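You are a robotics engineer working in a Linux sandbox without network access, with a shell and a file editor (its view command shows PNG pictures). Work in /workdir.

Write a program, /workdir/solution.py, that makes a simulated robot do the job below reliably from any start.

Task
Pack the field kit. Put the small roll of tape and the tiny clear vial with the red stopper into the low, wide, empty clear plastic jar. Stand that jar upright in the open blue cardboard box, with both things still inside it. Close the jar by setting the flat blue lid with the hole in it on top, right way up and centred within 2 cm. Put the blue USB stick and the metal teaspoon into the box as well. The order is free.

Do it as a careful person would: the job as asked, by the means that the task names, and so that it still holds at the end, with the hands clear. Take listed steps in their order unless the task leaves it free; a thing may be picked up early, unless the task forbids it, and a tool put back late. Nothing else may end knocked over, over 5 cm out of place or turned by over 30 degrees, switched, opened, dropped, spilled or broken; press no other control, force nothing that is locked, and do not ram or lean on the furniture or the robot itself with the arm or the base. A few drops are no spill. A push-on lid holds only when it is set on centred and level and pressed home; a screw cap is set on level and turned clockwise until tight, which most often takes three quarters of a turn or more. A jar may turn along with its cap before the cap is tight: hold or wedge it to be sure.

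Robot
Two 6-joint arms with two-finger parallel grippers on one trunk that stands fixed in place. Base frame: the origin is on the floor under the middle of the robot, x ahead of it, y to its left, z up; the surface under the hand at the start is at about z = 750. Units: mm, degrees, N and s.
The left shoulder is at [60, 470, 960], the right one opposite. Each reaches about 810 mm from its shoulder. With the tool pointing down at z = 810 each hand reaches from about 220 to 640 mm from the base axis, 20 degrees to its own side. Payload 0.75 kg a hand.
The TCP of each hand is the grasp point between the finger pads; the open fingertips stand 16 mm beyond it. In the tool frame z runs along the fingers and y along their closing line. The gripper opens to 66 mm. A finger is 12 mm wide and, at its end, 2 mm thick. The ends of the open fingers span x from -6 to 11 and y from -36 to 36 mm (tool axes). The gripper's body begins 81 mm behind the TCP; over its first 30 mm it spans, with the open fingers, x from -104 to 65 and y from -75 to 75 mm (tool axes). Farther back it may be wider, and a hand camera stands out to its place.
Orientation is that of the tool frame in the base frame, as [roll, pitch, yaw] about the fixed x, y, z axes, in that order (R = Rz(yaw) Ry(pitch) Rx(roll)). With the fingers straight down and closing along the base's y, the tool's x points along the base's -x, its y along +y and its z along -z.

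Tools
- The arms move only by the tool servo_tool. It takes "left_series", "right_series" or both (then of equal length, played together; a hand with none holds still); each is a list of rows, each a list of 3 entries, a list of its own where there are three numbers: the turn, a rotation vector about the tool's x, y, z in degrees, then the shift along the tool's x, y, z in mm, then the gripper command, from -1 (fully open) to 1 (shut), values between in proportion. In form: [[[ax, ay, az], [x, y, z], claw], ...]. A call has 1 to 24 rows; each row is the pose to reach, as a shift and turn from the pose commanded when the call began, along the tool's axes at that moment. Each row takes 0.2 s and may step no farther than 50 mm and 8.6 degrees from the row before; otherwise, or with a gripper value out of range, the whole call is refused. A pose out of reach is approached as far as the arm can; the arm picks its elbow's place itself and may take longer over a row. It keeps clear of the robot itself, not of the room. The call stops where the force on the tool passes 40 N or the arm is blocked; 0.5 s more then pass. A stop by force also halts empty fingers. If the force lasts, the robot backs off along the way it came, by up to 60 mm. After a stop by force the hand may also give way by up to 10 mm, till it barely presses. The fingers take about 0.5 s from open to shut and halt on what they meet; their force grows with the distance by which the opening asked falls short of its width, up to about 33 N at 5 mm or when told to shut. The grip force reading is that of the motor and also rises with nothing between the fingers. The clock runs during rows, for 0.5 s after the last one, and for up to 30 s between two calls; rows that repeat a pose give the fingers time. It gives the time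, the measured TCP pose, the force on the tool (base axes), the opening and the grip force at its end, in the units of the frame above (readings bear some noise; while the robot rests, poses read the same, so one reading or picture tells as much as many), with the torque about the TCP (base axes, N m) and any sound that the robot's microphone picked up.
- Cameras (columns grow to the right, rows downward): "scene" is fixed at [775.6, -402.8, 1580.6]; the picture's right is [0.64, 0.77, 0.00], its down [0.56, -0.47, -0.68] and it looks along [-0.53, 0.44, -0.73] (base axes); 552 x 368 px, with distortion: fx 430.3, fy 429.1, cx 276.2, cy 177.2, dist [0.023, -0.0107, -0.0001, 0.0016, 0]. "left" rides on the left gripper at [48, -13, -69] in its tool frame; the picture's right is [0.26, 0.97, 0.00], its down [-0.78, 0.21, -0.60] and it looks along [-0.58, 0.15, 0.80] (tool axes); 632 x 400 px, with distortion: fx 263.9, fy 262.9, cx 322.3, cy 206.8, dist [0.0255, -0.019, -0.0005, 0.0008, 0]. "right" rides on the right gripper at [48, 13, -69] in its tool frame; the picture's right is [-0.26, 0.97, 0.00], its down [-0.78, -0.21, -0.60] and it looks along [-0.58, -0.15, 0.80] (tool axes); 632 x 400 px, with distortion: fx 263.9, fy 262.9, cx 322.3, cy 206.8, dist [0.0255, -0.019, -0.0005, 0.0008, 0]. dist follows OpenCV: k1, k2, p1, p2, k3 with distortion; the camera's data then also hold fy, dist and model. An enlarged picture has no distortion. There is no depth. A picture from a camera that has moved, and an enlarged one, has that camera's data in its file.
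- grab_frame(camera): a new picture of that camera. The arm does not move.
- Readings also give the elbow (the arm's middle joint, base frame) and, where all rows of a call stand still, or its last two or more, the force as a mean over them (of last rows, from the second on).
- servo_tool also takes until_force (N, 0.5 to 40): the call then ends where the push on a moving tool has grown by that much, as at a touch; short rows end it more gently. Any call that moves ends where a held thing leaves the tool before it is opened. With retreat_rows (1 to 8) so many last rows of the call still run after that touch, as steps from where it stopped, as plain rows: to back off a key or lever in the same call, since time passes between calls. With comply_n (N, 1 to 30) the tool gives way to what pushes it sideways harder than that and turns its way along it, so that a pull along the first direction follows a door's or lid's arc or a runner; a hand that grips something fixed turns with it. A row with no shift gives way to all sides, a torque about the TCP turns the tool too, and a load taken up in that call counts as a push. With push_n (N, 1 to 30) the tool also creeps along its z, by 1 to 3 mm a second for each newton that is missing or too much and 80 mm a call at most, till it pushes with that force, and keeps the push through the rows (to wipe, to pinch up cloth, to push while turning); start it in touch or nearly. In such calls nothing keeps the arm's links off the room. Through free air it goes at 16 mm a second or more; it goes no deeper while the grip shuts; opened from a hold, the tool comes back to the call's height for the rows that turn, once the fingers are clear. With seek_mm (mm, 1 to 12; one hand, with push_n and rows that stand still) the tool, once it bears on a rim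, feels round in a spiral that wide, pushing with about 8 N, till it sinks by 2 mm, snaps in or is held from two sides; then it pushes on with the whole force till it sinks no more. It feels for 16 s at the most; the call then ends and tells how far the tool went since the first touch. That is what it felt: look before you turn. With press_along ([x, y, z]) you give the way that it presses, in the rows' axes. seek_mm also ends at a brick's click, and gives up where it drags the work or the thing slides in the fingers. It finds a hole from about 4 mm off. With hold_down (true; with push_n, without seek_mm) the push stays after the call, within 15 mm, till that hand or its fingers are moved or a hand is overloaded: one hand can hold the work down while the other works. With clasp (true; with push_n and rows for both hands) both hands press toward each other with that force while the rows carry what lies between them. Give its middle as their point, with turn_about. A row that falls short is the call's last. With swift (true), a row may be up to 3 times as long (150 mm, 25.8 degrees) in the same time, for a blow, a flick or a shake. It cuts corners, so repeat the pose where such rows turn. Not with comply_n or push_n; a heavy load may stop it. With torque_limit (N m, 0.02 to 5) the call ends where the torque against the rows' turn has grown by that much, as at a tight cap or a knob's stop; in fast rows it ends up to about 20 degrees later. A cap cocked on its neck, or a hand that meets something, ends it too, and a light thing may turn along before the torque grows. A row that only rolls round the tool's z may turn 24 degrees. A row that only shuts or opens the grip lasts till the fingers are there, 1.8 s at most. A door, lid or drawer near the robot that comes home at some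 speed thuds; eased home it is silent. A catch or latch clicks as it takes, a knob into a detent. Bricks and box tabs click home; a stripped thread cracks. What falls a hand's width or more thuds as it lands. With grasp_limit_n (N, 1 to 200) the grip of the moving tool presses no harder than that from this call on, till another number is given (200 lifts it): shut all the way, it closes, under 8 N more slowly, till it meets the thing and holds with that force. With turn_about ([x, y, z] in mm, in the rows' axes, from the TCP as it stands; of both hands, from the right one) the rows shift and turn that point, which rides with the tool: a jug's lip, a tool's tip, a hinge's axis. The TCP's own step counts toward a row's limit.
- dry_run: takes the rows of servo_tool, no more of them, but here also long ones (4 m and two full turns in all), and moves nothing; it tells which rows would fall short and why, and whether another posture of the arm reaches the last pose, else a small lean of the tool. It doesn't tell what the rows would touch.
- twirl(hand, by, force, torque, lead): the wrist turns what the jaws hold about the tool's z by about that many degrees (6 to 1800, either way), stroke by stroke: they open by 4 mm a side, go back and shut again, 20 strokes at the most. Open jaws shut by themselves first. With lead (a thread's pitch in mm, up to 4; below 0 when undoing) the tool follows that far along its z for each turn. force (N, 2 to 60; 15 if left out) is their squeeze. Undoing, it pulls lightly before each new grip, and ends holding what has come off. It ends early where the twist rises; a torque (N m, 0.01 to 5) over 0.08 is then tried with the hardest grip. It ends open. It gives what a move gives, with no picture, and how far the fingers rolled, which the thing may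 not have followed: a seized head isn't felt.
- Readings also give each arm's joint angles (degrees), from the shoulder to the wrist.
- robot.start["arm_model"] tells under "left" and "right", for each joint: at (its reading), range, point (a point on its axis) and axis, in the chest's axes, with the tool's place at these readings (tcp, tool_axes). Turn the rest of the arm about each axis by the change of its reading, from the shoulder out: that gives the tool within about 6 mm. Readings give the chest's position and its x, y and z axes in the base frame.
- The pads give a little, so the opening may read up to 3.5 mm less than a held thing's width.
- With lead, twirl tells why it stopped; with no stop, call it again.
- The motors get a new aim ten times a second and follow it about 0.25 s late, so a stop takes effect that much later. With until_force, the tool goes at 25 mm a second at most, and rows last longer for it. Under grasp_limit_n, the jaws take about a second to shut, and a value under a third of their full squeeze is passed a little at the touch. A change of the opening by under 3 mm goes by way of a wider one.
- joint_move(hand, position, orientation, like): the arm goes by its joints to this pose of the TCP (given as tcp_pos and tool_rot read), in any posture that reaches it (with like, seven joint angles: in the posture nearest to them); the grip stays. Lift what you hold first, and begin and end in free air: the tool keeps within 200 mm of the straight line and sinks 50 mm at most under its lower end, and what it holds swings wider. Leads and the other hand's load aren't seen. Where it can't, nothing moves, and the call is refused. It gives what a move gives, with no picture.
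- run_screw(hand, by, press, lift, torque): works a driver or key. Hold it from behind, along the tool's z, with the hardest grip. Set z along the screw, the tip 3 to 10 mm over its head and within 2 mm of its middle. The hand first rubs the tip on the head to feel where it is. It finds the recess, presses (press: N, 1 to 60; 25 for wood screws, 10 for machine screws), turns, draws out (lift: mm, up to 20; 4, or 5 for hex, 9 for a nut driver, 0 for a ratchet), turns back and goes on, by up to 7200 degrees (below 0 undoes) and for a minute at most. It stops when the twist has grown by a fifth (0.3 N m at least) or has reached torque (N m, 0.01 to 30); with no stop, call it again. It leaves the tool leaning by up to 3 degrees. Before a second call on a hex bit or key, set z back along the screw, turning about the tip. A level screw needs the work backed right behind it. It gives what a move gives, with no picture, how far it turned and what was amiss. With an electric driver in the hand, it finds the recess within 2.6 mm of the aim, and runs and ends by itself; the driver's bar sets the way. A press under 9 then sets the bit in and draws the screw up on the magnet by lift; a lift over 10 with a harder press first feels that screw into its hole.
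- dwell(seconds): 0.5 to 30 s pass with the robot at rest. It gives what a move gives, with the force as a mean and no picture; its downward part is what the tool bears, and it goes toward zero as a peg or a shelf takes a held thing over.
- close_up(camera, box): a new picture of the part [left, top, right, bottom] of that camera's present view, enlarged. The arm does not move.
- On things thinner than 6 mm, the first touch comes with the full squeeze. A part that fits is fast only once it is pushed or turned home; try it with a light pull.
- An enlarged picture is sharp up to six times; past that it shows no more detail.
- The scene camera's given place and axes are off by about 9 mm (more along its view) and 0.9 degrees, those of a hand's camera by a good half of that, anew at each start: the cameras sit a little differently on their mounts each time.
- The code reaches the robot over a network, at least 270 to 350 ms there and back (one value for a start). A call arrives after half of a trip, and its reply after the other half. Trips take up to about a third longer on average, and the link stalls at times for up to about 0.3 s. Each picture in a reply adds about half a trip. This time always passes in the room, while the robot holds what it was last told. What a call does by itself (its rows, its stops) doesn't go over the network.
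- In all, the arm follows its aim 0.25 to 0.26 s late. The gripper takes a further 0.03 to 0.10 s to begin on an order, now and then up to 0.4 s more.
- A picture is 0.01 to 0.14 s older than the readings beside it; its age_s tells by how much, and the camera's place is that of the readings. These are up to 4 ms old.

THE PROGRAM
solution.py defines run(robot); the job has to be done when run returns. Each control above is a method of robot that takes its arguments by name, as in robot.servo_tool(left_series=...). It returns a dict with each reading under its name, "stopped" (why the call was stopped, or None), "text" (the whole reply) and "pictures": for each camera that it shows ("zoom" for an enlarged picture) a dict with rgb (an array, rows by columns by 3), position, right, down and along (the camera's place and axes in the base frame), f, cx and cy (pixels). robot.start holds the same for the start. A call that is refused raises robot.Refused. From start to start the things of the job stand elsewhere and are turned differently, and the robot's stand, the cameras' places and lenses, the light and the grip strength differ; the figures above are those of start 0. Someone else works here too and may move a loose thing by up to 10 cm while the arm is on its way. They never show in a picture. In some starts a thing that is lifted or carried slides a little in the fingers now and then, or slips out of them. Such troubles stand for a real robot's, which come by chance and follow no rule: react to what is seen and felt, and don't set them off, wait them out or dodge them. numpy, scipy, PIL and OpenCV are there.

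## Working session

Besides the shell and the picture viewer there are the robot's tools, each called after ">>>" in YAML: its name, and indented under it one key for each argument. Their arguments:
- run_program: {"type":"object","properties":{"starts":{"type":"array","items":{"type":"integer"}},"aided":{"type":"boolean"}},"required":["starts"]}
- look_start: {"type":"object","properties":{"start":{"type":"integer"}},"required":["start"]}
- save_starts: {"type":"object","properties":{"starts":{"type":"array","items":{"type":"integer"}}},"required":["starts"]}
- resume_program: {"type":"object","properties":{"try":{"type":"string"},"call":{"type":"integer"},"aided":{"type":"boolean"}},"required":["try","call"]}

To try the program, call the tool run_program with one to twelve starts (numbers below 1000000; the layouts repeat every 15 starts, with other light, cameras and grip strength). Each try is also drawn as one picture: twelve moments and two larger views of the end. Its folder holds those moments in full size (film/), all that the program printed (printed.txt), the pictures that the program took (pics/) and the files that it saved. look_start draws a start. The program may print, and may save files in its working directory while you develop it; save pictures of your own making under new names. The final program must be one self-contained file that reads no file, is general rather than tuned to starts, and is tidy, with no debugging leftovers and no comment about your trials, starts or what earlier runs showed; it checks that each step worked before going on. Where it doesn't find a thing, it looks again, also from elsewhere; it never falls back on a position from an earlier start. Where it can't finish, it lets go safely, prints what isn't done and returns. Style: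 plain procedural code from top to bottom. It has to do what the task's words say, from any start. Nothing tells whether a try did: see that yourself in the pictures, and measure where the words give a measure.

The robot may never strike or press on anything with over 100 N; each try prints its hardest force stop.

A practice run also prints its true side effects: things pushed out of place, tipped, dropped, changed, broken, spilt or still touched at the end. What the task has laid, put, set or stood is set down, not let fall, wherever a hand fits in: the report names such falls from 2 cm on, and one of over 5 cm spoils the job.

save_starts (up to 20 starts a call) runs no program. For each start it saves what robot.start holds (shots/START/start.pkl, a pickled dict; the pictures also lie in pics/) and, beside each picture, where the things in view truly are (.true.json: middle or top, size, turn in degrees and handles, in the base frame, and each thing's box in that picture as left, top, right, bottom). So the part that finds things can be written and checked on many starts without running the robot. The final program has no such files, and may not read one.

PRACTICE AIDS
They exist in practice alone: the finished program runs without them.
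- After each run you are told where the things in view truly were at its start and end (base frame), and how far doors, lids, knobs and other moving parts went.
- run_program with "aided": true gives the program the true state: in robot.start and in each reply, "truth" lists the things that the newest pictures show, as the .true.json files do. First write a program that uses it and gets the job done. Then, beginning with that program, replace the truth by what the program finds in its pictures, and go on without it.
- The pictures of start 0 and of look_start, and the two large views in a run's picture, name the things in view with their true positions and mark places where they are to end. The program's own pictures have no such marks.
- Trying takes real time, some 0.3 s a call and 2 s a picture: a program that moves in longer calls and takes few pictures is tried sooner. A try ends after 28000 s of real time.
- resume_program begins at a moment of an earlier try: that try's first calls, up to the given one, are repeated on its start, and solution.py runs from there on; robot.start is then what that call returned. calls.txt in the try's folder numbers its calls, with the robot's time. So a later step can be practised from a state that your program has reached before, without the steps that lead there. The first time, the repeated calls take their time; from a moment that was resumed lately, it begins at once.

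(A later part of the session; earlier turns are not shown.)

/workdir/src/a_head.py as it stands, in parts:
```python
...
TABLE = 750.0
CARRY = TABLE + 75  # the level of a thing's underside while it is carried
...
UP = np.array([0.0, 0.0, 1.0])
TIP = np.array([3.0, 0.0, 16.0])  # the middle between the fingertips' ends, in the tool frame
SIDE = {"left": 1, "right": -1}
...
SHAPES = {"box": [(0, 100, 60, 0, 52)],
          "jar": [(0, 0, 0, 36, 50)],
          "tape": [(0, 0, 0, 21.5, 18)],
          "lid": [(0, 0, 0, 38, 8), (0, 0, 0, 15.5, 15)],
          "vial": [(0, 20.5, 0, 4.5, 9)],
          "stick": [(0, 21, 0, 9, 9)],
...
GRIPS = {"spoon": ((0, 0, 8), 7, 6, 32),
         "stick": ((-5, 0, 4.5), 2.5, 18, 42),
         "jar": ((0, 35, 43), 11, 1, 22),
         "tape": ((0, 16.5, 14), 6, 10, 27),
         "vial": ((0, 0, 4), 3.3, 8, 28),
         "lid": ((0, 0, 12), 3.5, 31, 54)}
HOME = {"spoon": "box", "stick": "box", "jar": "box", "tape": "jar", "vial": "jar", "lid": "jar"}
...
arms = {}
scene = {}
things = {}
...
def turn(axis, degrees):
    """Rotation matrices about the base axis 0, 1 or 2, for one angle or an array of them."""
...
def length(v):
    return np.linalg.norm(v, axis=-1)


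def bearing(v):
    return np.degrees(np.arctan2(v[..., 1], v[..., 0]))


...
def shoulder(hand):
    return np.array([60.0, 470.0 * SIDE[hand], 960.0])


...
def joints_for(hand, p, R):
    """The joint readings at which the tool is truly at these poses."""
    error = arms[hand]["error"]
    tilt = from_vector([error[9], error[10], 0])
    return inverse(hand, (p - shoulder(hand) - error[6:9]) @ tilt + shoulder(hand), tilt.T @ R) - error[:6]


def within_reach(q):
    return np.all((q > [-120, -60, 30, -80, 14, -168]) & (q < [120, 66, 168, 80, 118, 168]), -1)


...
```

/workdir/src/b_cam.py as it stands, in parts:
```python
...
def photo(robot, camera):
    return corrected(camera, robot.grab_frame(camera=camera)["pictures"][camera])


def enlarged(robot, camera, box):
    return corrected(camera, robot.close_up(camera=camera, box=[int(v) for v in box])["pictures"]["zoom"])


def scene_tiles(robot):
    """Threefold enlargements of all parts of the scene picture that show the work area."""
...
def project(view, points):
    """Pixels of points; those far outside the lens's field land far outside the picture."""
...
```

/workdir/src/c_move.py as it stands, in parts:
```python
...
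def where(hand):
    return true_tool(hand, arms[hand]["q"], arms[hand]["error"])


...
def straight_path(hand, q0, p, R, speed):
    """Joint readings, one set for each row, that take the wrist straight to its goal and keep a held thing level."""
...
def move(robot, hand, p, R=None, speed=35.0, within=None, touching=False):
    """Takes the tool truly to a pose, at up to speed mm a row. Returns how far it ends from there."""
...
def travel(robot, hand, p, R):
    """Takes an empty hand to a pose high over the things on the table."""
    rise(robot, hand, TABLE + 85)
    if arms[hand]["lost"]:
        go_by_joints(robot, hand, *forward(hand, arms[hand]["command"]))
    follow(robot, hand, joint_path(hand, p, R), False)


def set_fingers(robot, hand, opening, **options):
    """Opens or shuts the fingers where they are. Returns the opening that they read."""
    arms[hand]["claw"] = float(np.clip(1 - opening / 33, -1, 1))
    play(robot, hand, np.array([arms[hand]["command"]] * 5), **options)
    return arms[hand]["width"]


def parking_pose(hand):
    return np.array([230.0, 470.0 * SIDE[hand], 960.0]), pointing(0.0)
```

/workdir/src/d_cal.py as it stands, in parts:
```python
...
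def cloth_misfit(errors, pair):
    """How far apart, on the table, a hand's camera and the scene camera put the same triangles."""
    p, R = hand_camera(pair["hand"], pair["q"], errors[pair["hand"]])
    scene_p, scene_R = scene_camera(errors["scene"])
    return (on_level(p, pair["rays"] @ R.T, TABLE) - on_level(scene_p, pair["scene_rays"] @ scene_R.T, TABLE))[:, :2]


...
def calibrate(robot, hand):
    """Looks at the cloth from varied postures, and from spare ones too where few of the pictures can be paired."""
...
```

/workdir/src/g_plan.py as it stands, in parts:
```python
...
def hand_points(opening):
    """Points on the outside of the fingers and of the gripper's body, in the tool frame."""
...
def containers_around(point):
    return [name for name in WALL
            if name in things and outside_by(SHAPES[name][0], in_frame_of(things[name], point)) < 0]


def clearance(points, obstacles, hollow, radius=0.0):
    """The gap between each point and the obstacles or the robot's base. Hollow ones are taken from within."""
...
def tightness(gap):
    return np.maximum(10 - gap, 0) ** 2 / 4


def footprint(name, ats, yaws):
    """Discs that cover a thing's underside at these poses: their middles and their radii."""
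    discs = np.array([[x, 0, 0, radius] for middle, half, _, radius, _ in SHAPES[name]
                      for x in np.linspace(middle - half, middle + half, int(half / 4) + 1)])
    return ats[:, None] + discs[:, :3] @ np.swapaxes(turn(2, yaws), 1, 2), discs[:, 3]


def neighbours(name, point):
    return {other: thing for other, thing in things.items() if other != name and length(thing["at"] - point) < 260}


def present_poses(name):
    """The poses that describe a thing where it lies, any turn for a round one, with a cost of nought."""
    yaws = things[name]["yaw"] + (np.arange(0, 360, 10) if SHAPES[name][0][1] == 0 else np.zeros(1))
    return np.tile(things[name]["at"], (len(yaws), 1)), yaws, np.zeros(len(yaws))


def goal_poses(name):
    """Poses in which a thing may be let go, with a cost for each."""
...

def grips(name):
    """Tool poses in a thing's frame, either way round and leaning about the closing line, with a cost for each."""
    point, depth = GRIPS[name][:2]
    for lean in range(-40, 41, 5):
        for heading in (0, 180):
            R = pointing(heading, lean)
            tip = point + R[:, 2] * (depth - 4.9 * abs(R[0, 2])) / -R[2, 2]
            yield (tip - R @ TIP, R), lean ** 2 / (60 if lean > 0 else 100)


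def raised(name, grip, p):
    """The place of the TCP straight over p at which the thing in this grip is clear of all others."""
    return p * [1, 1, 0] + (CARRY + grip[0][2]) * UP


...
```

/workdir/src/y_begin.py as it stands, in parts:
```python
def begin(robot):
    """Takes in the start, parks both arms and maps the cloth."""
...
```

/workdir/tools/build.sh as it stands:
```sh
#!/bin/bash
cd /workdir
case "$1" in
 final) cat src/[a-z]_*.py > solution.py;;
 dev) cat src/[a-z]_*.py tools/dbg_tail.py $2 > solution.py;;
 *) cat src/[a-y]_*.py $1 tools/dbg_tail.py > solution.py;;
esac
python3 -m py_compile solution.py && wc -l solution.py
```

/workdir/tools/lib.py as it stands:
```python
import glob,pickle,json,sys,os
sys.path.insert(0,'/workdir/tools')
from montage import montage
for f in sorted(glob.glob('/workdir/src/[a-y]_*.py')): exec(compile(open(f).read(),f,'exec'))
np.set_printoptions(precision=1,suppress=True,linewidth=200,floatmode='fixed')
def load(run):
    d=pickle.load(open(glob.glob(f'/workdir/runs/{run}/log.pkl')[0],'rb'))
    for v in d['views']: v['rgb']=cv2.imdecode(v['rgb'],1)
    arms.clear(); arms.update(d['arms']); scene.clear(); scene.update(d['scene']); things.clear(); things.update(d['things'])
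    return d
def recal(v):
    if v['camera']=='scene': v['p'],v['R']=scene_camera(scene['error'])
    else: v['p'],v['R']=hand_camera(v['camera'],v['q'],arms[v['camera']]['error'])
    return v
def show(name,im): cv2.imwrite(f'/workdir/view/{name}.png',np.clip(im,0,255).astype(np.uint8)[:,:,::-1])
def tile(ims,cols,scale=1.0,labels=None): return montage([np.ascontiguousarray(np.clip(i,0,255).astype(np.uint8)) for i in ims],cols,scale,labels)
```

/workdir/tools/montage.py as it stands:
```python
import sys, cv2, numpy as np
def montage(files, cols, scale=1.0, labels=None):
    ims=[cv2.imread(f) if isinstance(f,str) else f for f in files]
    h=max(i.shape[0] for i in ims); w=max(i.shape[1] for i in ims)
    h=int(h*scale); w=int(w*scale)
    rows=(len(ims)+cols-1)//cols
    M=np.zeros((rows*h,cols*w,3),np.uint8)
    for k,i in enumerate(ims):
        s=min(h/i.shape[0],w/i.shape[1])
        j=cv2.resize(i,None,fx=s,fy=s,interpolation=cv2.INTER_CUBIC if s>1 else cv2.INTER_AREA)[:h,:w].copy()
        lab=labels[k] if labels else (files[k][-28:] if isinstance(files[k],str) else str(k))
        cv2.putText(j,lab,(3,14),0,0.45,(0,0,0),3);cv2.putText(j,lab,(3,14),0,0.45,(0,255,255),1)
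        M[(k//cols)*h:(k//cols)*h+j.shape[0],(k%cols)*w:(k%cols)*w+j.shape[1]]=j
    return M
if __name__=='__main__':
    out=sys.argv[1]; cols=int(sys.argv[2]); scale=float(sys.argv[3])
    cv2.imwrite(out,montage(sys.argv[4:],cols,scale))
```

```bash
cd /workdir && python3 - <<'E'
s=open('src/g_plan.py').read()
a=s.index('def raised')
s=s[:a]+'''def holding(grip, at, yaw):
    """The tool pose for a thing that is at a pose and in a grip."""
    return at + turn(2, yaw) @ grip[0], turn(2, yaw) @ grip[1]


def carrying(grip, at, yaw):
    """The tool pose for the same, with the thing lifted clear of all others."""
    return holding(grip, at * [1, 1, 0] + CARRY * UP, yaw)


def best_poses(name, hand, grip, poses, opening):
    """The few of a thing's poses (cost, place, turn) in which a hand best holds it with a grip."""
    ats, yaws, cost = poses
    ps, Rs = holding(grip, ats, yaws)
    q = joints_for(hand, ps, Rs)
    fine = within_reach(q) & within_reach(joints_for(hand, *carrying(grip, ats, yaws)))
    q, site = q[fine], ats.mean(0)
    points = ps[fine, None] + hand_points(opening) @ np.swapaxes(Rs[fine], 1, 2)
    gap = clearance(points, neighbours(name, site), containers_around(site)).min(1)
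    strain = np.maximum(0, [50 - q[:, 2], 30 - q[:, 4], np.abs(q[:, 3]) - 50, np.abs(q[:, 5]) - 150]) ** 2 / 40
    cost = cost[fine] + tightness(gap) + strain.sum(0) + np.abs(q[:, 5] - arms[hand]["q"][5]) / 100
    return [(cost[k], ats[fine][k], yaws[fine][k]) for k in np.argsort(cost)[:6]]


def can_carry(hand, grip, start, end):
    q = joints_for(hand, *carrying(grip, *start[1:]))
    return within_reach(straight_path(hand, q, *carrying(grip, *end[1:]), 35)).all()


def plan(name, goals):
    """The cheapest way to take a thing to one of the goal poses: cost, hand, grip, start and end. Or None."""
    options = []
    for hand in SIDE:
        for grip, cost in grips(name):
            starts = best_poses(name, hand, grip, present_poses(name), GRIPS[name][3])
            ends = best_poses(name, hand, grip, goals, GRIPS[name][2] + 4) if starts else []
            options += [(cost + start[0] + end[0], hand, grip, start, end) for start in starts for end in ends]
    options.sort(key=lambda option: option[0])
    return next((option for option in options[:300] if can_carry(*option[1:])), None)


def is_packed(name):
    return name in things and things[name].get("packed", False)


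'''
s=s.replace('''def grips(name):''','''def relay_poses(name):
    """Free poses on the table that both arms reach, with a cost for each."""
    x, y, yaws = (v.ravel() for v in np.meshgrid(range(260, 420, 15), range(-120, 121, 15), range(0, 360, 30)))
    ats = np.c_[x, y, np.full(len(x), TABLE)]
    middles, radii = footprint(name, ats, yaws)
    cost = tightness(clearance(middles, neighbours(name, ats.mean(0)), [], radii + 20).min(1))
    cost += np.maximum(length(ats - shoulder("left")), length(ats - shoulder("right"))) / 4
    good = cost < cost.min() + 10
    return ats[good], yaws[good], cost[good] - cost.min()


def grips(name):''')
open('src/g_plan.py','w').write(s)
E
cat > src/h_steps.py <<'E'
# ---------------------------------------------------------------- picking up and setting down

def park(robot, hand):
    if length(where(hand)[0] - parking_pose(hand)[0]) > 60:
        travel(robot, hand, *parking_pose(hand))


def lower(robot, hand, p, R):
    """Goes straight down to a pose, taking fresh aim just above it. True if it gets there."""
    above = p + UP * (where(hand)[0][2] - p[2])
    move(robot, hand, above, R, within=1.5)
    move(robot, hand, p + 10 * UP, R, speed=12, within=1.0)
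    return move(robot, hand, p, R, speed=5, touching=True)


def put(robot, name):
    goals = goal_poses(name)
    option = plan(name, goals)
    relay = option is None or option[0] > 90
    if relay:
        goals = relay_poses(name)
        option = plan(name, goals)
    cost, hand, grip, start, end = option
    print(name, hand, 'relay' if relay else '', 'cost %.0f lean %.0f' % (cost, np.degrees(np.arcsin(-grip[1][2, 0]))), start[1], end[1])
    for other in SIDE:
        if other != hand:
            park(robot, other)
    travel(robot, hand, *carrying(grip, *start[1:]))
    set_fingers(robot, hand, 66, grasp_limit_n=20)
    note_state(robot, hand, name, grip, 'hover')
    if length(things[name]["at"] - start[1]) > 10:
        return False
    at, yaw = things[name]["at"], start[2] if SHAPES[name][0][1] == 0 else things[name]["yaw"]
    set_fingers(robot, hand, GRIPS[name][3])
    miss = lower(robot, hand, *holding(grip, at, yaw))
    note_state(robot, hand, name, grip, 'down %.1f' % miss)
    set_fingers(robot, hand, 0)
    note_state(robot, hand, name, grip, 'shut')
    move(robot, hand, *carrying(grip, at, yaw), speed=15)
    note_state(robot, hand, name, grip, 'lifted')
    move(robot, hand, *carrying(grip, *end[1:]), speed=25)
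    note_state(robot, hand, name, grip, 'carried')
    miss = lower(robot, hand, *holding(grip, *end[1:]))
    note_state(robot, hand, name, grip, 'lowered %.1f' % miss)
    set_fingers(robot, hand, arms[hand]["width"] + (12 if name in ("jar", "lid") else 6))
    note_state(robot, hand, name, grip, 'open')
    move(robot, hand, *carrying(grip, *end[1:]), speed=12)
    set_fingers(robot, hand, 66)
    note_state(robot, hand, name, grip, 'left')
    print('   goal', end[1], 'is', things[name]["at"])
    things[name]["packed"] = not relay and length((things[name]["at"] - end[1])[:2]) < 25
    return things[name]["packed"]


E
cat > tools/exp5.py <<'E'
NAMES={'open kit box':'box','collecting jar':'jar','tape roll':'tape','jar lid':'lid','usb stick':'stick','teaspoon':'spoon','small vial':'vial'}
def from_truth():
    for n,m in NAMES.items():
        if n in _TRUTH:
            t=_TRUTH[n]; at=np.array(t['centre'][:2]+[t['foot_top_z'][0]],float); yaw=t['yaw']
            if m=='vial' and 'vial stopper' in _TRUTH:
                d=np.array(_TRUTH['vial stopper']['centre'])-t['centre']; yaw=bearing(d); at[:2]+=4*d[:2]/length(d[:2])
            things.setdefault(m,{}).update(at=at,yaw=yaw,tilt=t['tilt'])
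def note_state(robot,hand,name,grip,tag):
    before={n:t['at'] for n,t in things.items()}
    v=photo(robot,hand); _VIEWS[-1]['tag']=(name,tag,grip)
    if tag in ('hover','lifted','carried','left'):
        p,R=where(hand); u,w=project(scene['view'],p+R@TIP-(0 if tag=='lifted' else 50)*UP)
        u=np.clip(u,70,482); w=np.clip(w,47,321)
        enlarged(robot,'scene',[u-69,w-46,u+69,w+46]); _VIEWS[-1]['tag']=(name,tag,grip)
    from_truth()
    for x in _VIEWS[-2:]:
        if x.get('tag',(0,0))[1]==tag: x['truth']=_copy.deepcopy(_TRUTH)
    p,R=where(hand); Rz=R@grip[1].T; exp=p-Rz@grip[0]
    off=(things[name]['at']-exp)@Rz
    print('  ',tag,'w%.1f'%arms[hand]['width'],off,'t%d'%things[name]['tilt'],*['MOVED %s %s'%(n,t['at']-before[n]) for n,t in things.items() if n!=name and n in before and length(t['at']-before[n])>1.5])
def run(robot):
    begin(robot)
    for hand in ('right','left'):
        calibrate(robot,hand); park(robot,hand)
    scene_tiles(robot); from_truth()
    if 'vial' not in things: things['vial']={'at':things['jar']['at']+[-80,-32,0],'yaw':90.}
    for name in HOME:
        for _ in range(3):
            if put(robot,name): break
    for hand in SIDE: park(robot,hand)
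    scene_tiles(robot)
E
tools/build.sh tools/exp5.py
```

```text
826 solution.py
```

>>> run_program:
  starts: [0,5]
  aided: true

```text
start 0: the program ran to its end; ended at 568 s after 269 calls; force stops 0; side effects: none; picture: runs/005_start0/film.png
truly, at the start (base frame, mm): tape roll middle [248.0, 276.0, 759.0], turned 101.0 degrees; collecting jar middle [615.0, 232.0, 778.0], turned -90.0 degrees; small vial middle [535.0, 196.0, 757.0], turned 0.0 degrees; kit box inside top [323.0, -43.0, 752.0], turned 174.0 degrees; jar lid middle [345.0, 117.0, 757.0], turned -82.0 degrees; usb stick middle [425.0, 70.0, 754.0], turned -107.0 degrees; open kit box middle [323.0, -43.0, 776.0], turned 174.0 degrees; teaspoon middle [282.0, -271.0, 757.0], turned -101.0 degrees; vial stopper middle [535.0, 221.0, 758.0], turned 0.0 degrees; porcelain sand sachet middle [575.0, 310.0, 758.0]; foam disc middle [583.0, 36.0, 767.0], turned 83.0 degrees; filter tube middle [598.0, 34.0, 769.0], turned 83.0 degrees; quartz sand sachet middle [591.0, 99.0, 759.0]
truly, at the end (base frame, mm): tape roll middle [279.0, -24.0, 765.0], turned 84.0 degrees; collecting jar middle [276.0, -30.0, 777.0], turned 24.0 degrees; small vial middle [275.0, -25.0, 778.0], turned -114.0 degrees; kit box inside top [323.0, -43.0, 752.0], turned 174.0 degrees; jar lid middle [278.0, -29.0, 807.0], turned -94.0 degrees; usb stick middle [385.0, -75.0, 756.0], turned -42.0 degrees; open kit box middle [323.0, -43.0, 776.0], turned 174.0 degrees; teaspoon middle [348.0, -45.0, 759.0], turned 28.0 degrees; sponge middle [555.0, -620.0, 766.0]; porcelain sand sachet middle [575.0, 310.0, 758.0]
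truly, parts that move: salt jar clasp turns from 0 (shut) to 155 (open) degrees: 155 at the start, 155 to 155 on the way, 155 at the end; salt jar lid turns from 0 (shut) to 203 (open) degrees: 203.2 at the start, 203.2 to 203.2 on the way, 203.2 at the end
spoon right  cost 2 lean 0 [ 282.0 -271.0  750.0] [342.9 -45.1 752.0]
   hover w66.0 [  0.4  -0.2 -77.1] t0
   down 0.9 w31.9 [-0.8 -0.4 -0.3] t0
   shut w5.2 [-0.4  3.3 -3.6] t12
   lifted w5.2 [ 0.3  3.8 -4.2] t12
   carried w5.2 [ 4.5 -1.6 -3.9] t12
   lowered 0.6 w5.2 [ 4.7 -1.8 -2.9] t13
   open w11.0 [ 4.9 -2.6 -3.0] t13
   left w65.4 [  5.5  -1.2 -68.4] t13
   goal [342.9 -45.1 752.0] is [348.0 -45.0 749.0]
stick left  cost 13 lean -20 [425.0  70.0 750.0] [380.2 -73.1 752.0]
   hover w66.1 [  1.5   1.1 -73.4] t0
   down 0.8 w41.9 [ 0.8 -0.1  0.4] t0
   shut w17.1 [1.2 2.0 0.3] t0
   lifted w17.1 [1.1 2.1 1.0] t1
   carried w17.1 [ 4.1  2.8 -0.3] t0
   lowered 2.5 w17.1 [ 4.2  3.7 -0.4] t0
   open w23.2 [ 4.2  3.5 -1.9] t0
   left w65.8 [  5.9   2.7 -64.6] t0
   goal [380.2 -73.1 752.0] is [385.0 -74.0 752.0]
jar left  cost 16 lean 0 [615.0 232.0 753.0] [272.5 -25.6 752.0]
   hover w65.8 [  0.3  -1.6 -70.0] t0
   down 1.9 w22.1 [ 0.9 -1.9  0.6] t0
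   shut w2.4 [3.0 1.9 0.4] t0
   lifted w2.4 [ 2.4  1.8 -0.1] t0
   carried w2.4 [-2.0  0.3 -1.3] t0
   lowered 1.3 w2.4 [-2.6 -0.1 -0.9] t0
   open w14.7 [-2.7 -0.5 -1.5] t0
   left w65.9 [ -1.8  -1.6 -76.5] t0
   goal [272.5 -25.6 752.0] is [275.0 -26.0 752.0]
tape left  cost 37 lean 0 [248.0 276.0 750.0] [274.4 -19.7 766.0]
   hover w65.9 [  5.3  -4.0 -82.1] t0
   down 1.3 w26.8 [ 0.8  0.1 -1.0] t0
   shut w8.9 [-1.4  0.6 -1.7] t0
   lifted w8.9 [-1.3  0.8 -1.9] t1
   carried w8.8 [-3.4 -0.7 -2.0] t0
   lowered 1.8 w8.9 [-3.0 -1.4 -2.4] t1
   open w14.8 [-4.7  0.6 -9.0] t0 MOVED jar [ 0.0 -3.0  0.0]
   left w65.8 [ -2.8   0.2 -70.6] t0
   goal [274.4 -19.7 766.0] is [278.0 -22.0 756.0]
vial left  cost 34 lean 0 [535.0 200.0 753.0] [276.0 -26.4 772.0]
   hover w65.8 [  1.8   2.2 -76.2] t89
   down 1.7 w28.2 [-1.1  0.3  1.2] t89
   shut w7.6 [-0.8 -2.1  0.7] t90
   lifted w7.6 [-1.0 -1.4  1.3] t90
   carried w7.6 [ 1.1  1.0 -0.3] t90
   lowered 2.3 w7.6 [0.6 1.3 0.1] t90
   open w13.5 [0.2 1.5 0.0] t89
   left w65.9 [  0.7   1.3 -54.2] t89
   goal [276.0 -26.4 772.0] is [277.7 -26.5 774.0]
lid left  cost 0 lean 0 [345.0 117.0 750.0] [276.0 -30.0 801.0]
   hover w65.9 [  1.6  -2.2 -78.3] t0
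   down 0.5 w53.9 [-0.0 -0.2  0.5] t0
   shut w31.5 [ 0.3 -1.2  0.1] t0
   lifted w31.5 [ 0.1 -0.8  0.2] t0
   carried w31.5 [-0.4 -1.2 -0.1] t0
   lowered 1.3 w31.5 [ 0.2 -1.6 -1.1] t0
   open w43.5 [-0.6 -2.1 -7.4] t5
   left w66.2 [ -1.0  -1.3 -26.6] t5
   goal [276.0 -30.0 801.0] is [278.0 -29.0 795.0]

start 5: the program ran to its end; ended at 837 s after 421 calls; force stops 0; side effects: none; picture: runs/005_start5/film.png
truly, at the start (base frame, mm): tape roll middle [303.0, 262.0, 759.0], turned 63.0 degrees; collecting jar middle [565.0, 132.0, 778.0], turned -90.0 degrees; kit box inside top [325.0, -168.0, 752.0], turned -91.0 degrees; jar lid middle [262.0, 43.0, 757.0], turned -126.0 degrees; usb stick middle [403.0, 123.0, 754.0], turned -29.0 degrees; open kit box middle [325.0, -168.0, 776.0], turned -91.0 degrees; teaspoon middle [285.0, -360.0, 757.0], turned -95.0 degrees; foam disc middle [533.0, -64.0, 767.0], turned 83.0 degrees; filter tube middle [548.0, -66.0, 769.0], turned 83.0 degrees; filter pad middle [543.0, -65.0, 764.0], turned 84.0 degrees; quartz sand sachet middle [541.0, -1.0, 759.0]; filter tube middle [599.0, -72.0, 769.0], turned 83.0 degrees; vial stopper middle [485.0, 121.0, 758.0], turned 0.0 degrees; enamel dish middle [601.0, -153.0, 756.0], turned -90.0 degrees; funnel middle [587.0, 48.0, 772.0], turned -90.0 degrees; filter tube middle [613.0, -14.0, 769.0], turned -39.0 degrees
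truly, at the end (base frame, mm): tape roll middle [327.0, 222.0, 759.0], turned 59.0 degrees; collecting jar middle [313.0, -119.0, 777.0], turned -105.0 degrees; small vial middle [313.0, -112.0, 760.0], turned -147.0 degrees; kit box inside top [325.0, -168.0, 752.0], turned -91.0 degrees; jar lid middle [320.0, -120.0, 807.0], turned -149.0 degrees; usb stick middle [307.0, -177.0, 756.0], turned 17.0 degrees; open kit box middle [325.0, -168.0, 776.0], turned -91.0 degrees; teaspoon middle [332.0, -189.0, 759.0], turned -130.0 degrees; vial stopper middle [327.0, -134.0, 761.0], turned -147.0 degrees; sponge middle [505.0, -720.0, 766.0]; porcelain sand sachet middle [525.0, 211.0, 758.0]; small bag middle [600.0, 333.0, 753.0], turned -94.0 degrees
truly, parts that move: salt jar clasp turns from 0 (shut) to 155 (open) degrees: 155 at the start, 155 to 155 on the way, 155 at the end; soda jar clasp turns from 0 (shut) to 155 (open) degrees: 155 at the start, 155 to 155 on the way, 155 at the end
.0]
tape left  cost 57 lean 20 [311.0 248.0 750.0] [ 329.7 -116.4  762.0]
   hover w65.9 [ -0.6  -2.8 -77.8] t0
   down 13.6 w27.7 [ 0.6 -2.8 -9.8] t0
   shut w0.0 [  0.1   6.9 -10.1] t0
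   lifted w0.0 [ -2.0   9.9 -79.3] t0
   carried w0.0 [ 274.0 -215.5  -73.5] t0
   lowered 3.0 w0.0 [ 276.1 -216.0  -10.6] t0
   open w6.3 [ 275.7 -215.9  -10.7] t0
   left w66.0 [ 274.1 -216.0  -71.0] t0
   goal [ 329.7 -116.4  762.0] is [319.0 235.0 750.0]
tape left  cost 57 lean 20 [319.0 235.0 750.0] [ 328.6 -116.3  762.0]
   hover w66.0 [  0.4  -3.0 -79.3] t0
   down 10.1 w27.6 [ 0.0 -2.2 -9.2] t0
   shut w8.3 [-0.1  7.6 -9.3] t0
   !! stopped 281 servo_tool stopped in row 4 (left hand): the held thing left the tool; the commanded pose is now the measured one
   lifted w0.0 [ -0.4   9.1 -21.4] t0
   carried w0.0 [ 249.3 -218.7  -65.3] t0
   lowered 11.0 w0.0 [ 253.0 -218.3   -8.3] t0 MOVED jar [-5.0  0.0  0.0]
   open w5.9 [ 253.5 -217.7   -5.5] t0 MOVED jar [-4.0  2.0  0.0]
   left w65.9 [ 248.3 -216.4  -63.2] t0
   goal [ 328.6 -116.3  762.0] is [327.0 222.0 750.0]
vial left  cost 34 lean 15 [485.0 100.0 753.0] [ 313.4 -120.4  766.0]
   hover w65.9 [ -1.3   1.2 -72.3] t89
   down 5.5 w27.8 [ 0.9  1.4 -5.5] t89
   shut w7.0 [ 0.8 -7.7 -6.3] t90
   !! stopped 318 servo_tool stopped in row 11 (left hand): the held thing left the tool; the commanded pose is now the measured one
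   lifted w0.0 [ -6.0  19.0 -75.9] t89
   carried w0.0 [  98.6 -246.2  -73.7] t89
   lowered 4.3 w0.0 [  99.1 -246.1  -19.1] t89
   open w6.1 [ 100.1 -246.4  -19.7] t89
   left w66.2 [  95.3 -246.2  -72.6] t89
   goal [ 313.4 -120.4  766.0] is [467.7  94.5 751.0]
vial left  cost 33 lean 15 [467.7  94.5 751.0] [ 313.4 -120.4  766.0]
   hover w66.2 [ -1.6  -2.4 -76.6] t89
   down 4.0 w27.8 [-0.4 -0.6 -4.0] t89
   shut w7.8 [-0.3 -1.4 -4.6] t89
   lifted w7.8 [-1.6 -0.8 -5.2] t89
   carried w7.8 [-5.4  3.4 -7.1] t90
   lowered 1.3 w7.8 [-4.7  3.0 -4.0] t89
   open w13.6 [ -2.8   3.7 -12.0] t89
   left w65.8 [ -2.2   4.5 -71.8] t89
   goal [ 313.4 -120.4  766.0] is [ 315.1 -115.4  754.0]
lid right  cost 0 lean 0 [262.0  43.0 750.0] [ 313.0 -118.0  801.0]
   hover w65.6 [  2.1  -1.1 -73.9] t0
   down 1.3 w53.7 [ 0.3 -0.8  0.2] t0
   shut w31.1 [-0.3 -8.0 -0.6] t0
   lifted w31.1 [-0.6 -7.9 -1.1] t0
   carried w31.1 [ 2.0 -6.7 -0.1] t0
   lowered 0.8 w31.1 [ 1.8 -7.1 -0.7] t0
   open w43.2 [ 1.8 -5.8 -7.9] t6
   left w65.9 [  0.3  -6.6 -34.0] t7
   goal [ 313.0 -118.0  801.0] is [ 320.0 -120.0  794.0]
```

```bash
cd /workdir && head -60 runs/005_start5/printed.txt; cd tools; cat > t12.py <<'E'
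from lib import *
d=load(sys.argv[1])
print('scene',scene['error'].round(2).tolist(), len(scene['triangles']))
for h in arms: print(h,arms[h]['error'].round(2).tolist(),arms[h]['tips'])
E=dict(scene=scene['error'],left=arms['left']['error'],right=arms['right']['error'])
for p in scene['pairs']: print(p['hand'],len(p['rays']),'%.2f'%np.median(length(cloth_misfit(E,p))),p['q'])
E
python3 t12.py 005_start5; python3 t12.py 005_start0
```

```text
spoon right  cost 1 lean -5 [ 285.0 -360.0  750.0] [ 324.7 -188.0  752.0]
   hover w66.0 [  2.8  -1.8 -77.7] t0
   down 0.9 w32.0 [ 0.6  0.1 -0.6] t0
   shut w4.8 [ 0.7  3.5 -3.5] t12
   lifted w4.8 [ 0.7  3.5 -4.1] t12
   carried w4.8 [-3.1  6.0 -3.4] t12
   lowered 0.6 w4.8 [-2.6  5.6 -3.4] t13
   open w10.7 [-2.2  5.4 -3.5] t13
   left w66.0 [ -6.0   6.7 -73.7] t13
   goal [ 324.7 -188.0  752.0] is [ 332.0 -189.0  749.0]
stick left relay cost 1 lean 0 [403.0 123.0 750.0] [335.0   0.0 750.0]
   hover w66.1 [  1.2   0.5 -75.0] t0
   down 0.7 w42.1 [ 0.7 -0.2  0.0] t0
   shut w17.5 [ 0.2  0.3 -0.9] t0
   lifted w17.5 [-0.4  0.4 -1.1] t0
   carried w17.5 [-5.7  7.2 -0.4] t0
   lowered 0.6 w17.5 [-6.3  7.0 -0.5] t0
   open w23.9 [-5.0  7.0 -0.5] t0
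   left w65.8 [ -1.1   8.2 -68.9] t0
   goal [335.0   0.0 750.0] is [342.0   5.0 750.0]
stick right  cost 11 lean 0 [342.0   5.0 750.0] [ 306.9 -171.7  752.0]
   hover w66.0 [ -3.0  -0.1 -73.9] t0
   down 1.5 w41.8 [-1.0  0.4  1.1] t0
   shut w17.2 [-2.0  7.2  1.0] t0
   lifted w17.2 [-1.3  8.2  1.2] t0
   carried w17.1 [-0.6 -5.2  1.1] t0
   lowered 0.7 w17.1 [-1.4 -4.6  1.5] t0
   open w22.8 [-1.8 -5.0 -0.9] t0
   left w65.6 [ -2.8  -6.0 -74.6] t0
   goal [ 306.9 -171.7  752.0] is [ 307.0 -177.0  752.0]
jar left  cost 20 lean 20 [565.0 132.0 753.0] [ 313.9 -115.8  752.0]
   hover w65.8 [  0.8   0.4 -73.1] t0
   down 1.6 w21.5 [ 0.1 -0.8  1.6] t0
   shut w3.5 [11.2  1.2  1.8] t1
   lifted w3.5 [11.3  1.0  2.1] t0
   carried w3.5 [6.7 6.1 1.3] t0
   lowered 0.7 w3.5 [7.5 5.2 1.1] t1
   open w15.2 [7.8 5.8 0.4] t0
   left w66.0 [  7.2   5.0 -69.1] t0
   goal [ 313.9 -115.8  752.0] is [ 322.0 -120.0  752.0]
tape left  cost 58 lean 20 [303.0 262.0 750.0] [ 329.7 -116.4  762.0]
   hover w66.0 [  0.3  -5.0 -80.3] t0
   down 11.4 w27.5 [  0.9  -2.5 -10.0] t1
   shut w0.3 [  0.7   9.2 -10.3] t0
   lifted w0.3 [ -1.6  11.1 -80.1] t0
   carried w0.3 [ 290.1 -218.2  -73.4] t0
   lowered 2.4 w0.3 [ 289.9 -218.8  -12.9] t0
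   open w6.1 [ 290.4 -218.9  -14.4] t0
   left w65.9 [ 286.8 -219.7  -67.5] t0
   goal [ 329.7 -116.4  762.0] is [311.0 248.0 750.0]
tape left  cost 57 lean 20 [311.0 248.0 750.0] [ 329.7 -116.4  762.0]
   hover w65.9 [ -0.6  -2.8 -77.8] t0
   down 13.6 w27.7 [ 0.6 -2.8 -9.8] t0
   shut w0.0 [  0.1   6.9 -10.1] t0
   lifted w0.0 [ -2.0   9.9 -79.3] t0
   carried w0.0 [ 274.0 -215.5  -73.5] t0
   lowered 3.0 w0.0 [ 276.1 -216.0  -10.6] t0
   open w6.3 [ 275.7 -215.9  -10.7] t0
   left w66.0 [ 274.1 -216.0  -71.0] t0
   goal [ 329.7 -116.4  762.0] is [319.0 235.0 750.0]
scene [-3.18, 5.79, -7.01, 0.41, 0.16, 0.12] 355
left [-0.52, -0.47, 0.71, 2.78, 2.09, -3.42, 0.08, -0.86, 1.6, 0.39, 0.21, -4.61, 1.6, -5.65, 0.18, -0.58, -0.13] [  1.0 -20.9  97.8]
right [0.28, -0.07, -0.26, 0.75, 1.21, 2.71, -0.04, 0.76, -0.57, 0.05, 0.12, -2.55, 3.69, 0.63, 0.33, -0.43, -0.23] [ -4.5 -15.4  94.1]
right 32 0.28 [ 31.4  -7.6 131.0  -0.0  56.4   0.1]
right 27 0.23 [ 32.6  -3.9 136.3  -0.2  47.3 -69.8]
right 30 0.23 [ 42.8  13.1 113.3   0.1  53.6  70.1]
right 31 0.26 [ 53.2  16.6 104.9  -0.3  43.4 -20.1]
right 39 0.28 [ 59.8  29.0  85.2   0.4  40.9 139.9]
right 59 0.24 [ 34.0  24.3  92.0   0.3  53.9 155.0]
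left 87 0.29 [-31.2  -8.0 131.3  -0.0  56.5   0.2]
left 64 0.29 [-32.9  -3.4 136.6   0.6  47.3  69.3]
left 69 0.26 [-42.7  13.3 113.0  -0.1  53.7 -69.8]
left 29 0.28 [-53.2  16.5 105.0   0.0  43.5  20.0]
left 58 0.23 [ -59.7   29.1   85.2   -0.3   41.0 -139.7]
left 89 0.25 [ -33.9   24.4   92.0    0.1   53.8 -155.2]
left 67 0.30 [-30.5  26.7  84.5   0.4  83.7 139.7]
scene [2.31, 0.45, -7.99, -0.13, 0.3, -1.26] 371
left [-0.93, -0.08, 0.06, 2.16, -0.0, 1.39, -0.2, -1.05, -1.0, 0.34, -0.04, -1.98, 0.85, 3.32, 0.38, -0.06, -0.06] [  1.1 -13.8  92.0]
right [-0.31, -0.2, 0.13, 0.04, 1.45, -0.37, 0.17, 1.04, 0.72, 0.1, 0.26, -5.28, 4.17, 3.4, 0.18, 0.09, -0.18] [ -5.8 -15.1  90.9]
right 60 0.23 [ 31.2  -7.6 130.9  -0.1  56.3  -0.1]
right 38 0.20 [ 32.6  -4.0 136.5  -0.3  47.1 -69.7]
right 34 0.23 [ 43.0  13.3 113.5  -0.0  53.4  70.3]
right 26 0.28 [ 53.2  16.6 105.1  -0.1  43.3 -19.8]
right 37 0.32 [ 59.7  28.9  85.3  -0.1  40.8 140.1]
right 60 0.22 [ 34.1  24.5  92.3   0.1  53.6 154.9]
right 57 0.28 [  30.2   26.8   84.4   -0.2   83.6 -140.0]
left 95 0.24 [-31.6  -7.6 131.1   0.1  56.4  -0.2]
left 42 0.24 [-32.7  -3.9 136.4   0.3  47.3  69.6]
left 69 0.28 [-42.9  13.1 113.3  -0.1  53.6 -70.3]
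left 20 0.34 [-53.2  16.6 105.1   0.4  43.2  19.9]
left 42 0.32 [ -59.7   28.9   85.4    0.2   40.8 -140.2]
left 105 0.33 [ -34.0   24.3   92.1   -0.0   53.9 -154.9]
left 69 0.22 [-30.2  26.8  84.3   0.0  83.9 140.0]
```

View /workdir/runs/005_start5/film.png

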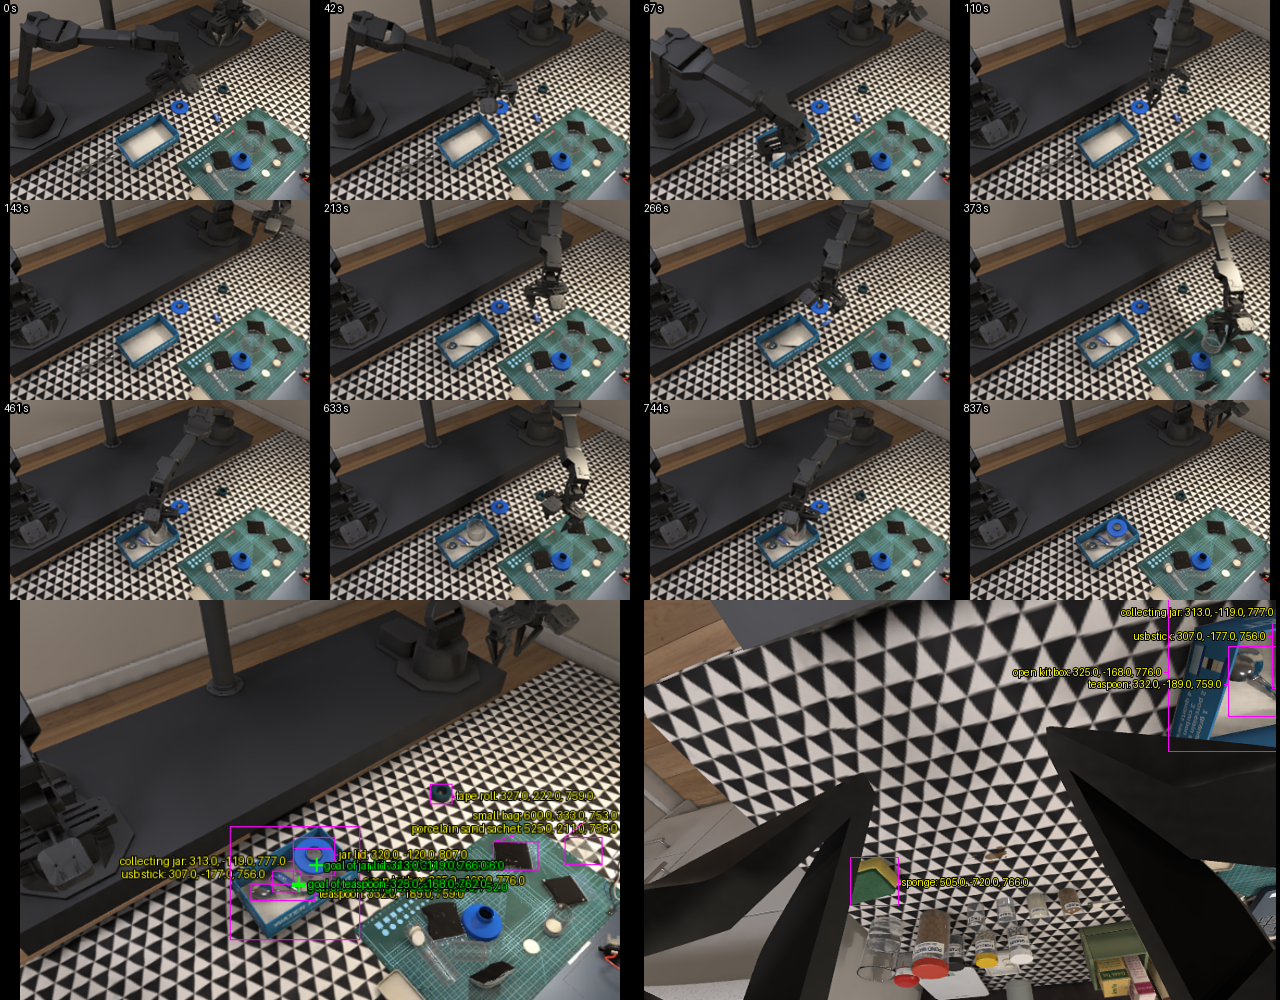

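```bash
cd /workdir/tools; cat > t13.py <<'E'
from lib import *
d=load(sys.argv[1])
NAMES={'open kit box':'box','collecting jar':'jar','tape roll':'tape','jar lid':'lid','usb stick':'stick','teaspoon':'spoon','small vial':'vial'}
def outl(name,t):
    out=[]
    at=np.array(t['centre'][:2]+[t['foot_top_z'][0]])
    for x,a,b,r,h in SHAPES[name]:
        an=np.radians(np.arange(0,360,10)+5); c,s=np.cos(an),np.sin(an)
        P=np.c_[x+a*np.sign(c)+r*c,b*np.sign(s)+r*s,np.full(36,h)]
        out.append(at+P@turn(2,t['yaw']+(90 if name=='vial' and t['yaw']==0 else 0)).T)
    return out
ims=[];labs=[]
for v in d['views']:
    if 'tag' in v and v['tag'][0] in sys.argv[2].split(',') and v['tag'][1].split()[0] in sys.argv[3].split(','):
        im=v['rgb'].copy()
        for n,m in NAMES.items():
            if n in v['truth']:
                for P in outl(m,v['truth'][n]):
                    for u in project(v,P):
                        if abs(u).max()<3000: cv2.circle(im,(int(u[0]+.5),int(u[1]+.5)),1,(255,0,0),-1)
        for h,((p,R),w) in v['tools'].items():
            for u in project(v,p+np.array([[x,s*w/2,16] for x in (-1.7,8) for s in (1,-1)])@R.T):
                if abs(u).max()<3000: cv2.circle(im,(int(u[0]+.5),int(u[1]+.5)),2,(0,255,0),-1)
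        ims.append(im); labs.append('%d %s %s'%(v['n'],*v['tag'][:2]))
show('a',tile(ims[:12],3,0.9,labs))
E
python3 t13.py 005_start5 jar,lid,tape hover
```

```text
(no output)
```

View /workdir/view/a.png

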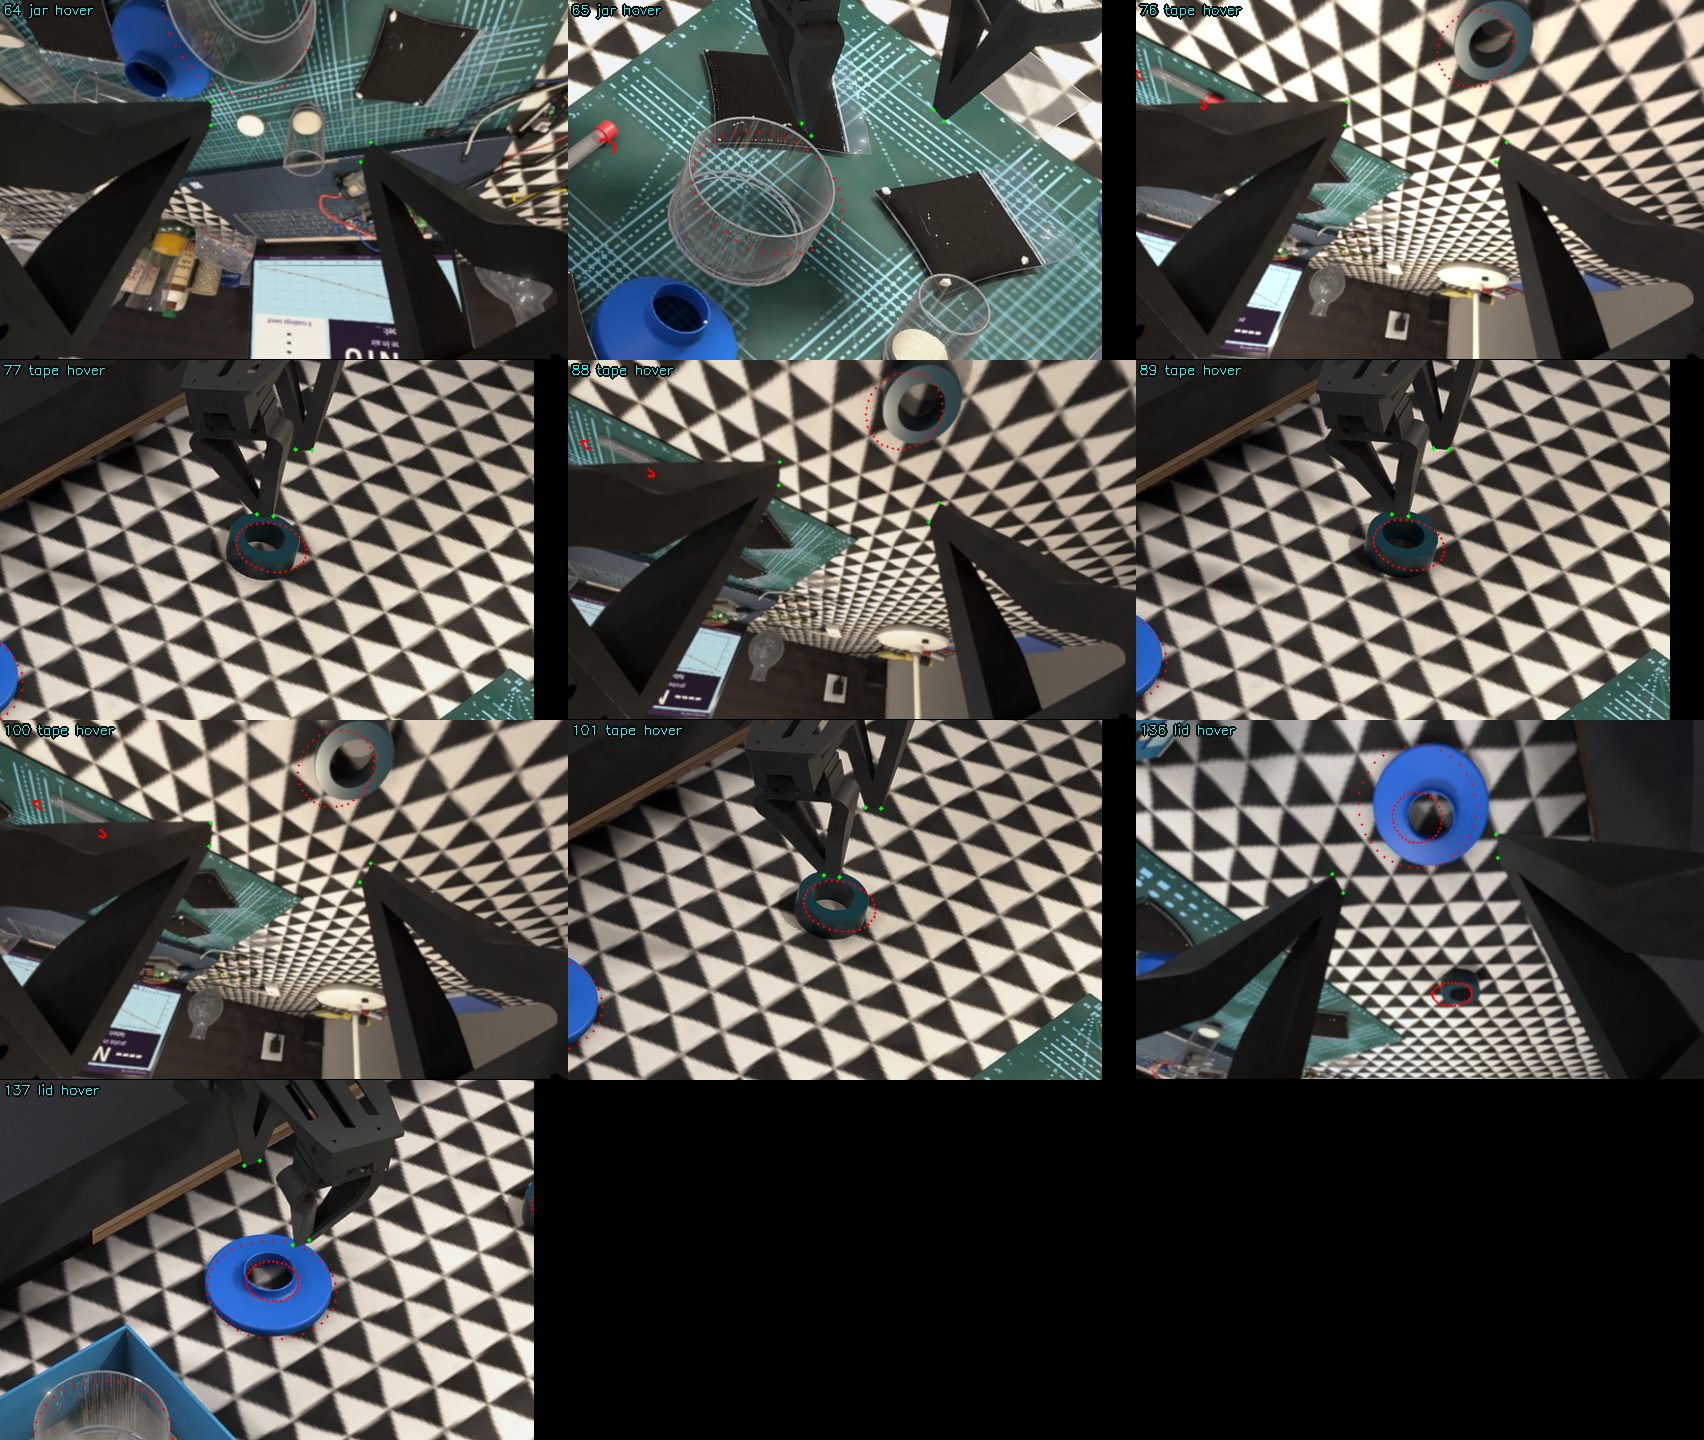

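```bash
cd /workdir/tools; cat > t14.py <<'E'
from lib import *
ims=[];labs=[]
for run in sys.argv[1].split(','):
  d=load(run)
  for v in d['views']:
    if 'tag' in v and v['tag'][0] in sys.argv[2].split(',') and v['tag'][1].split()[0] in sys.argv[3].split(',') and (len(sys.argv)<5 or (v['camera']=='scene')==(sys.argv[4]=='scene')):
        ims.append(v['rgb']); labs.append('%d %s %s'%(v['n'],*v['tag'][:2]))
show('a',tile(ims[:12],3,0.85,labs))
E
python3 t14.py 005_start0,005_start5 spoon hover,carried,left; cp ../view/a.png ../view/b.png;  python3 t14.py 005_start0 jar,tape,vial,lid carried,left,lifted hand
```

```text
(no output)
```

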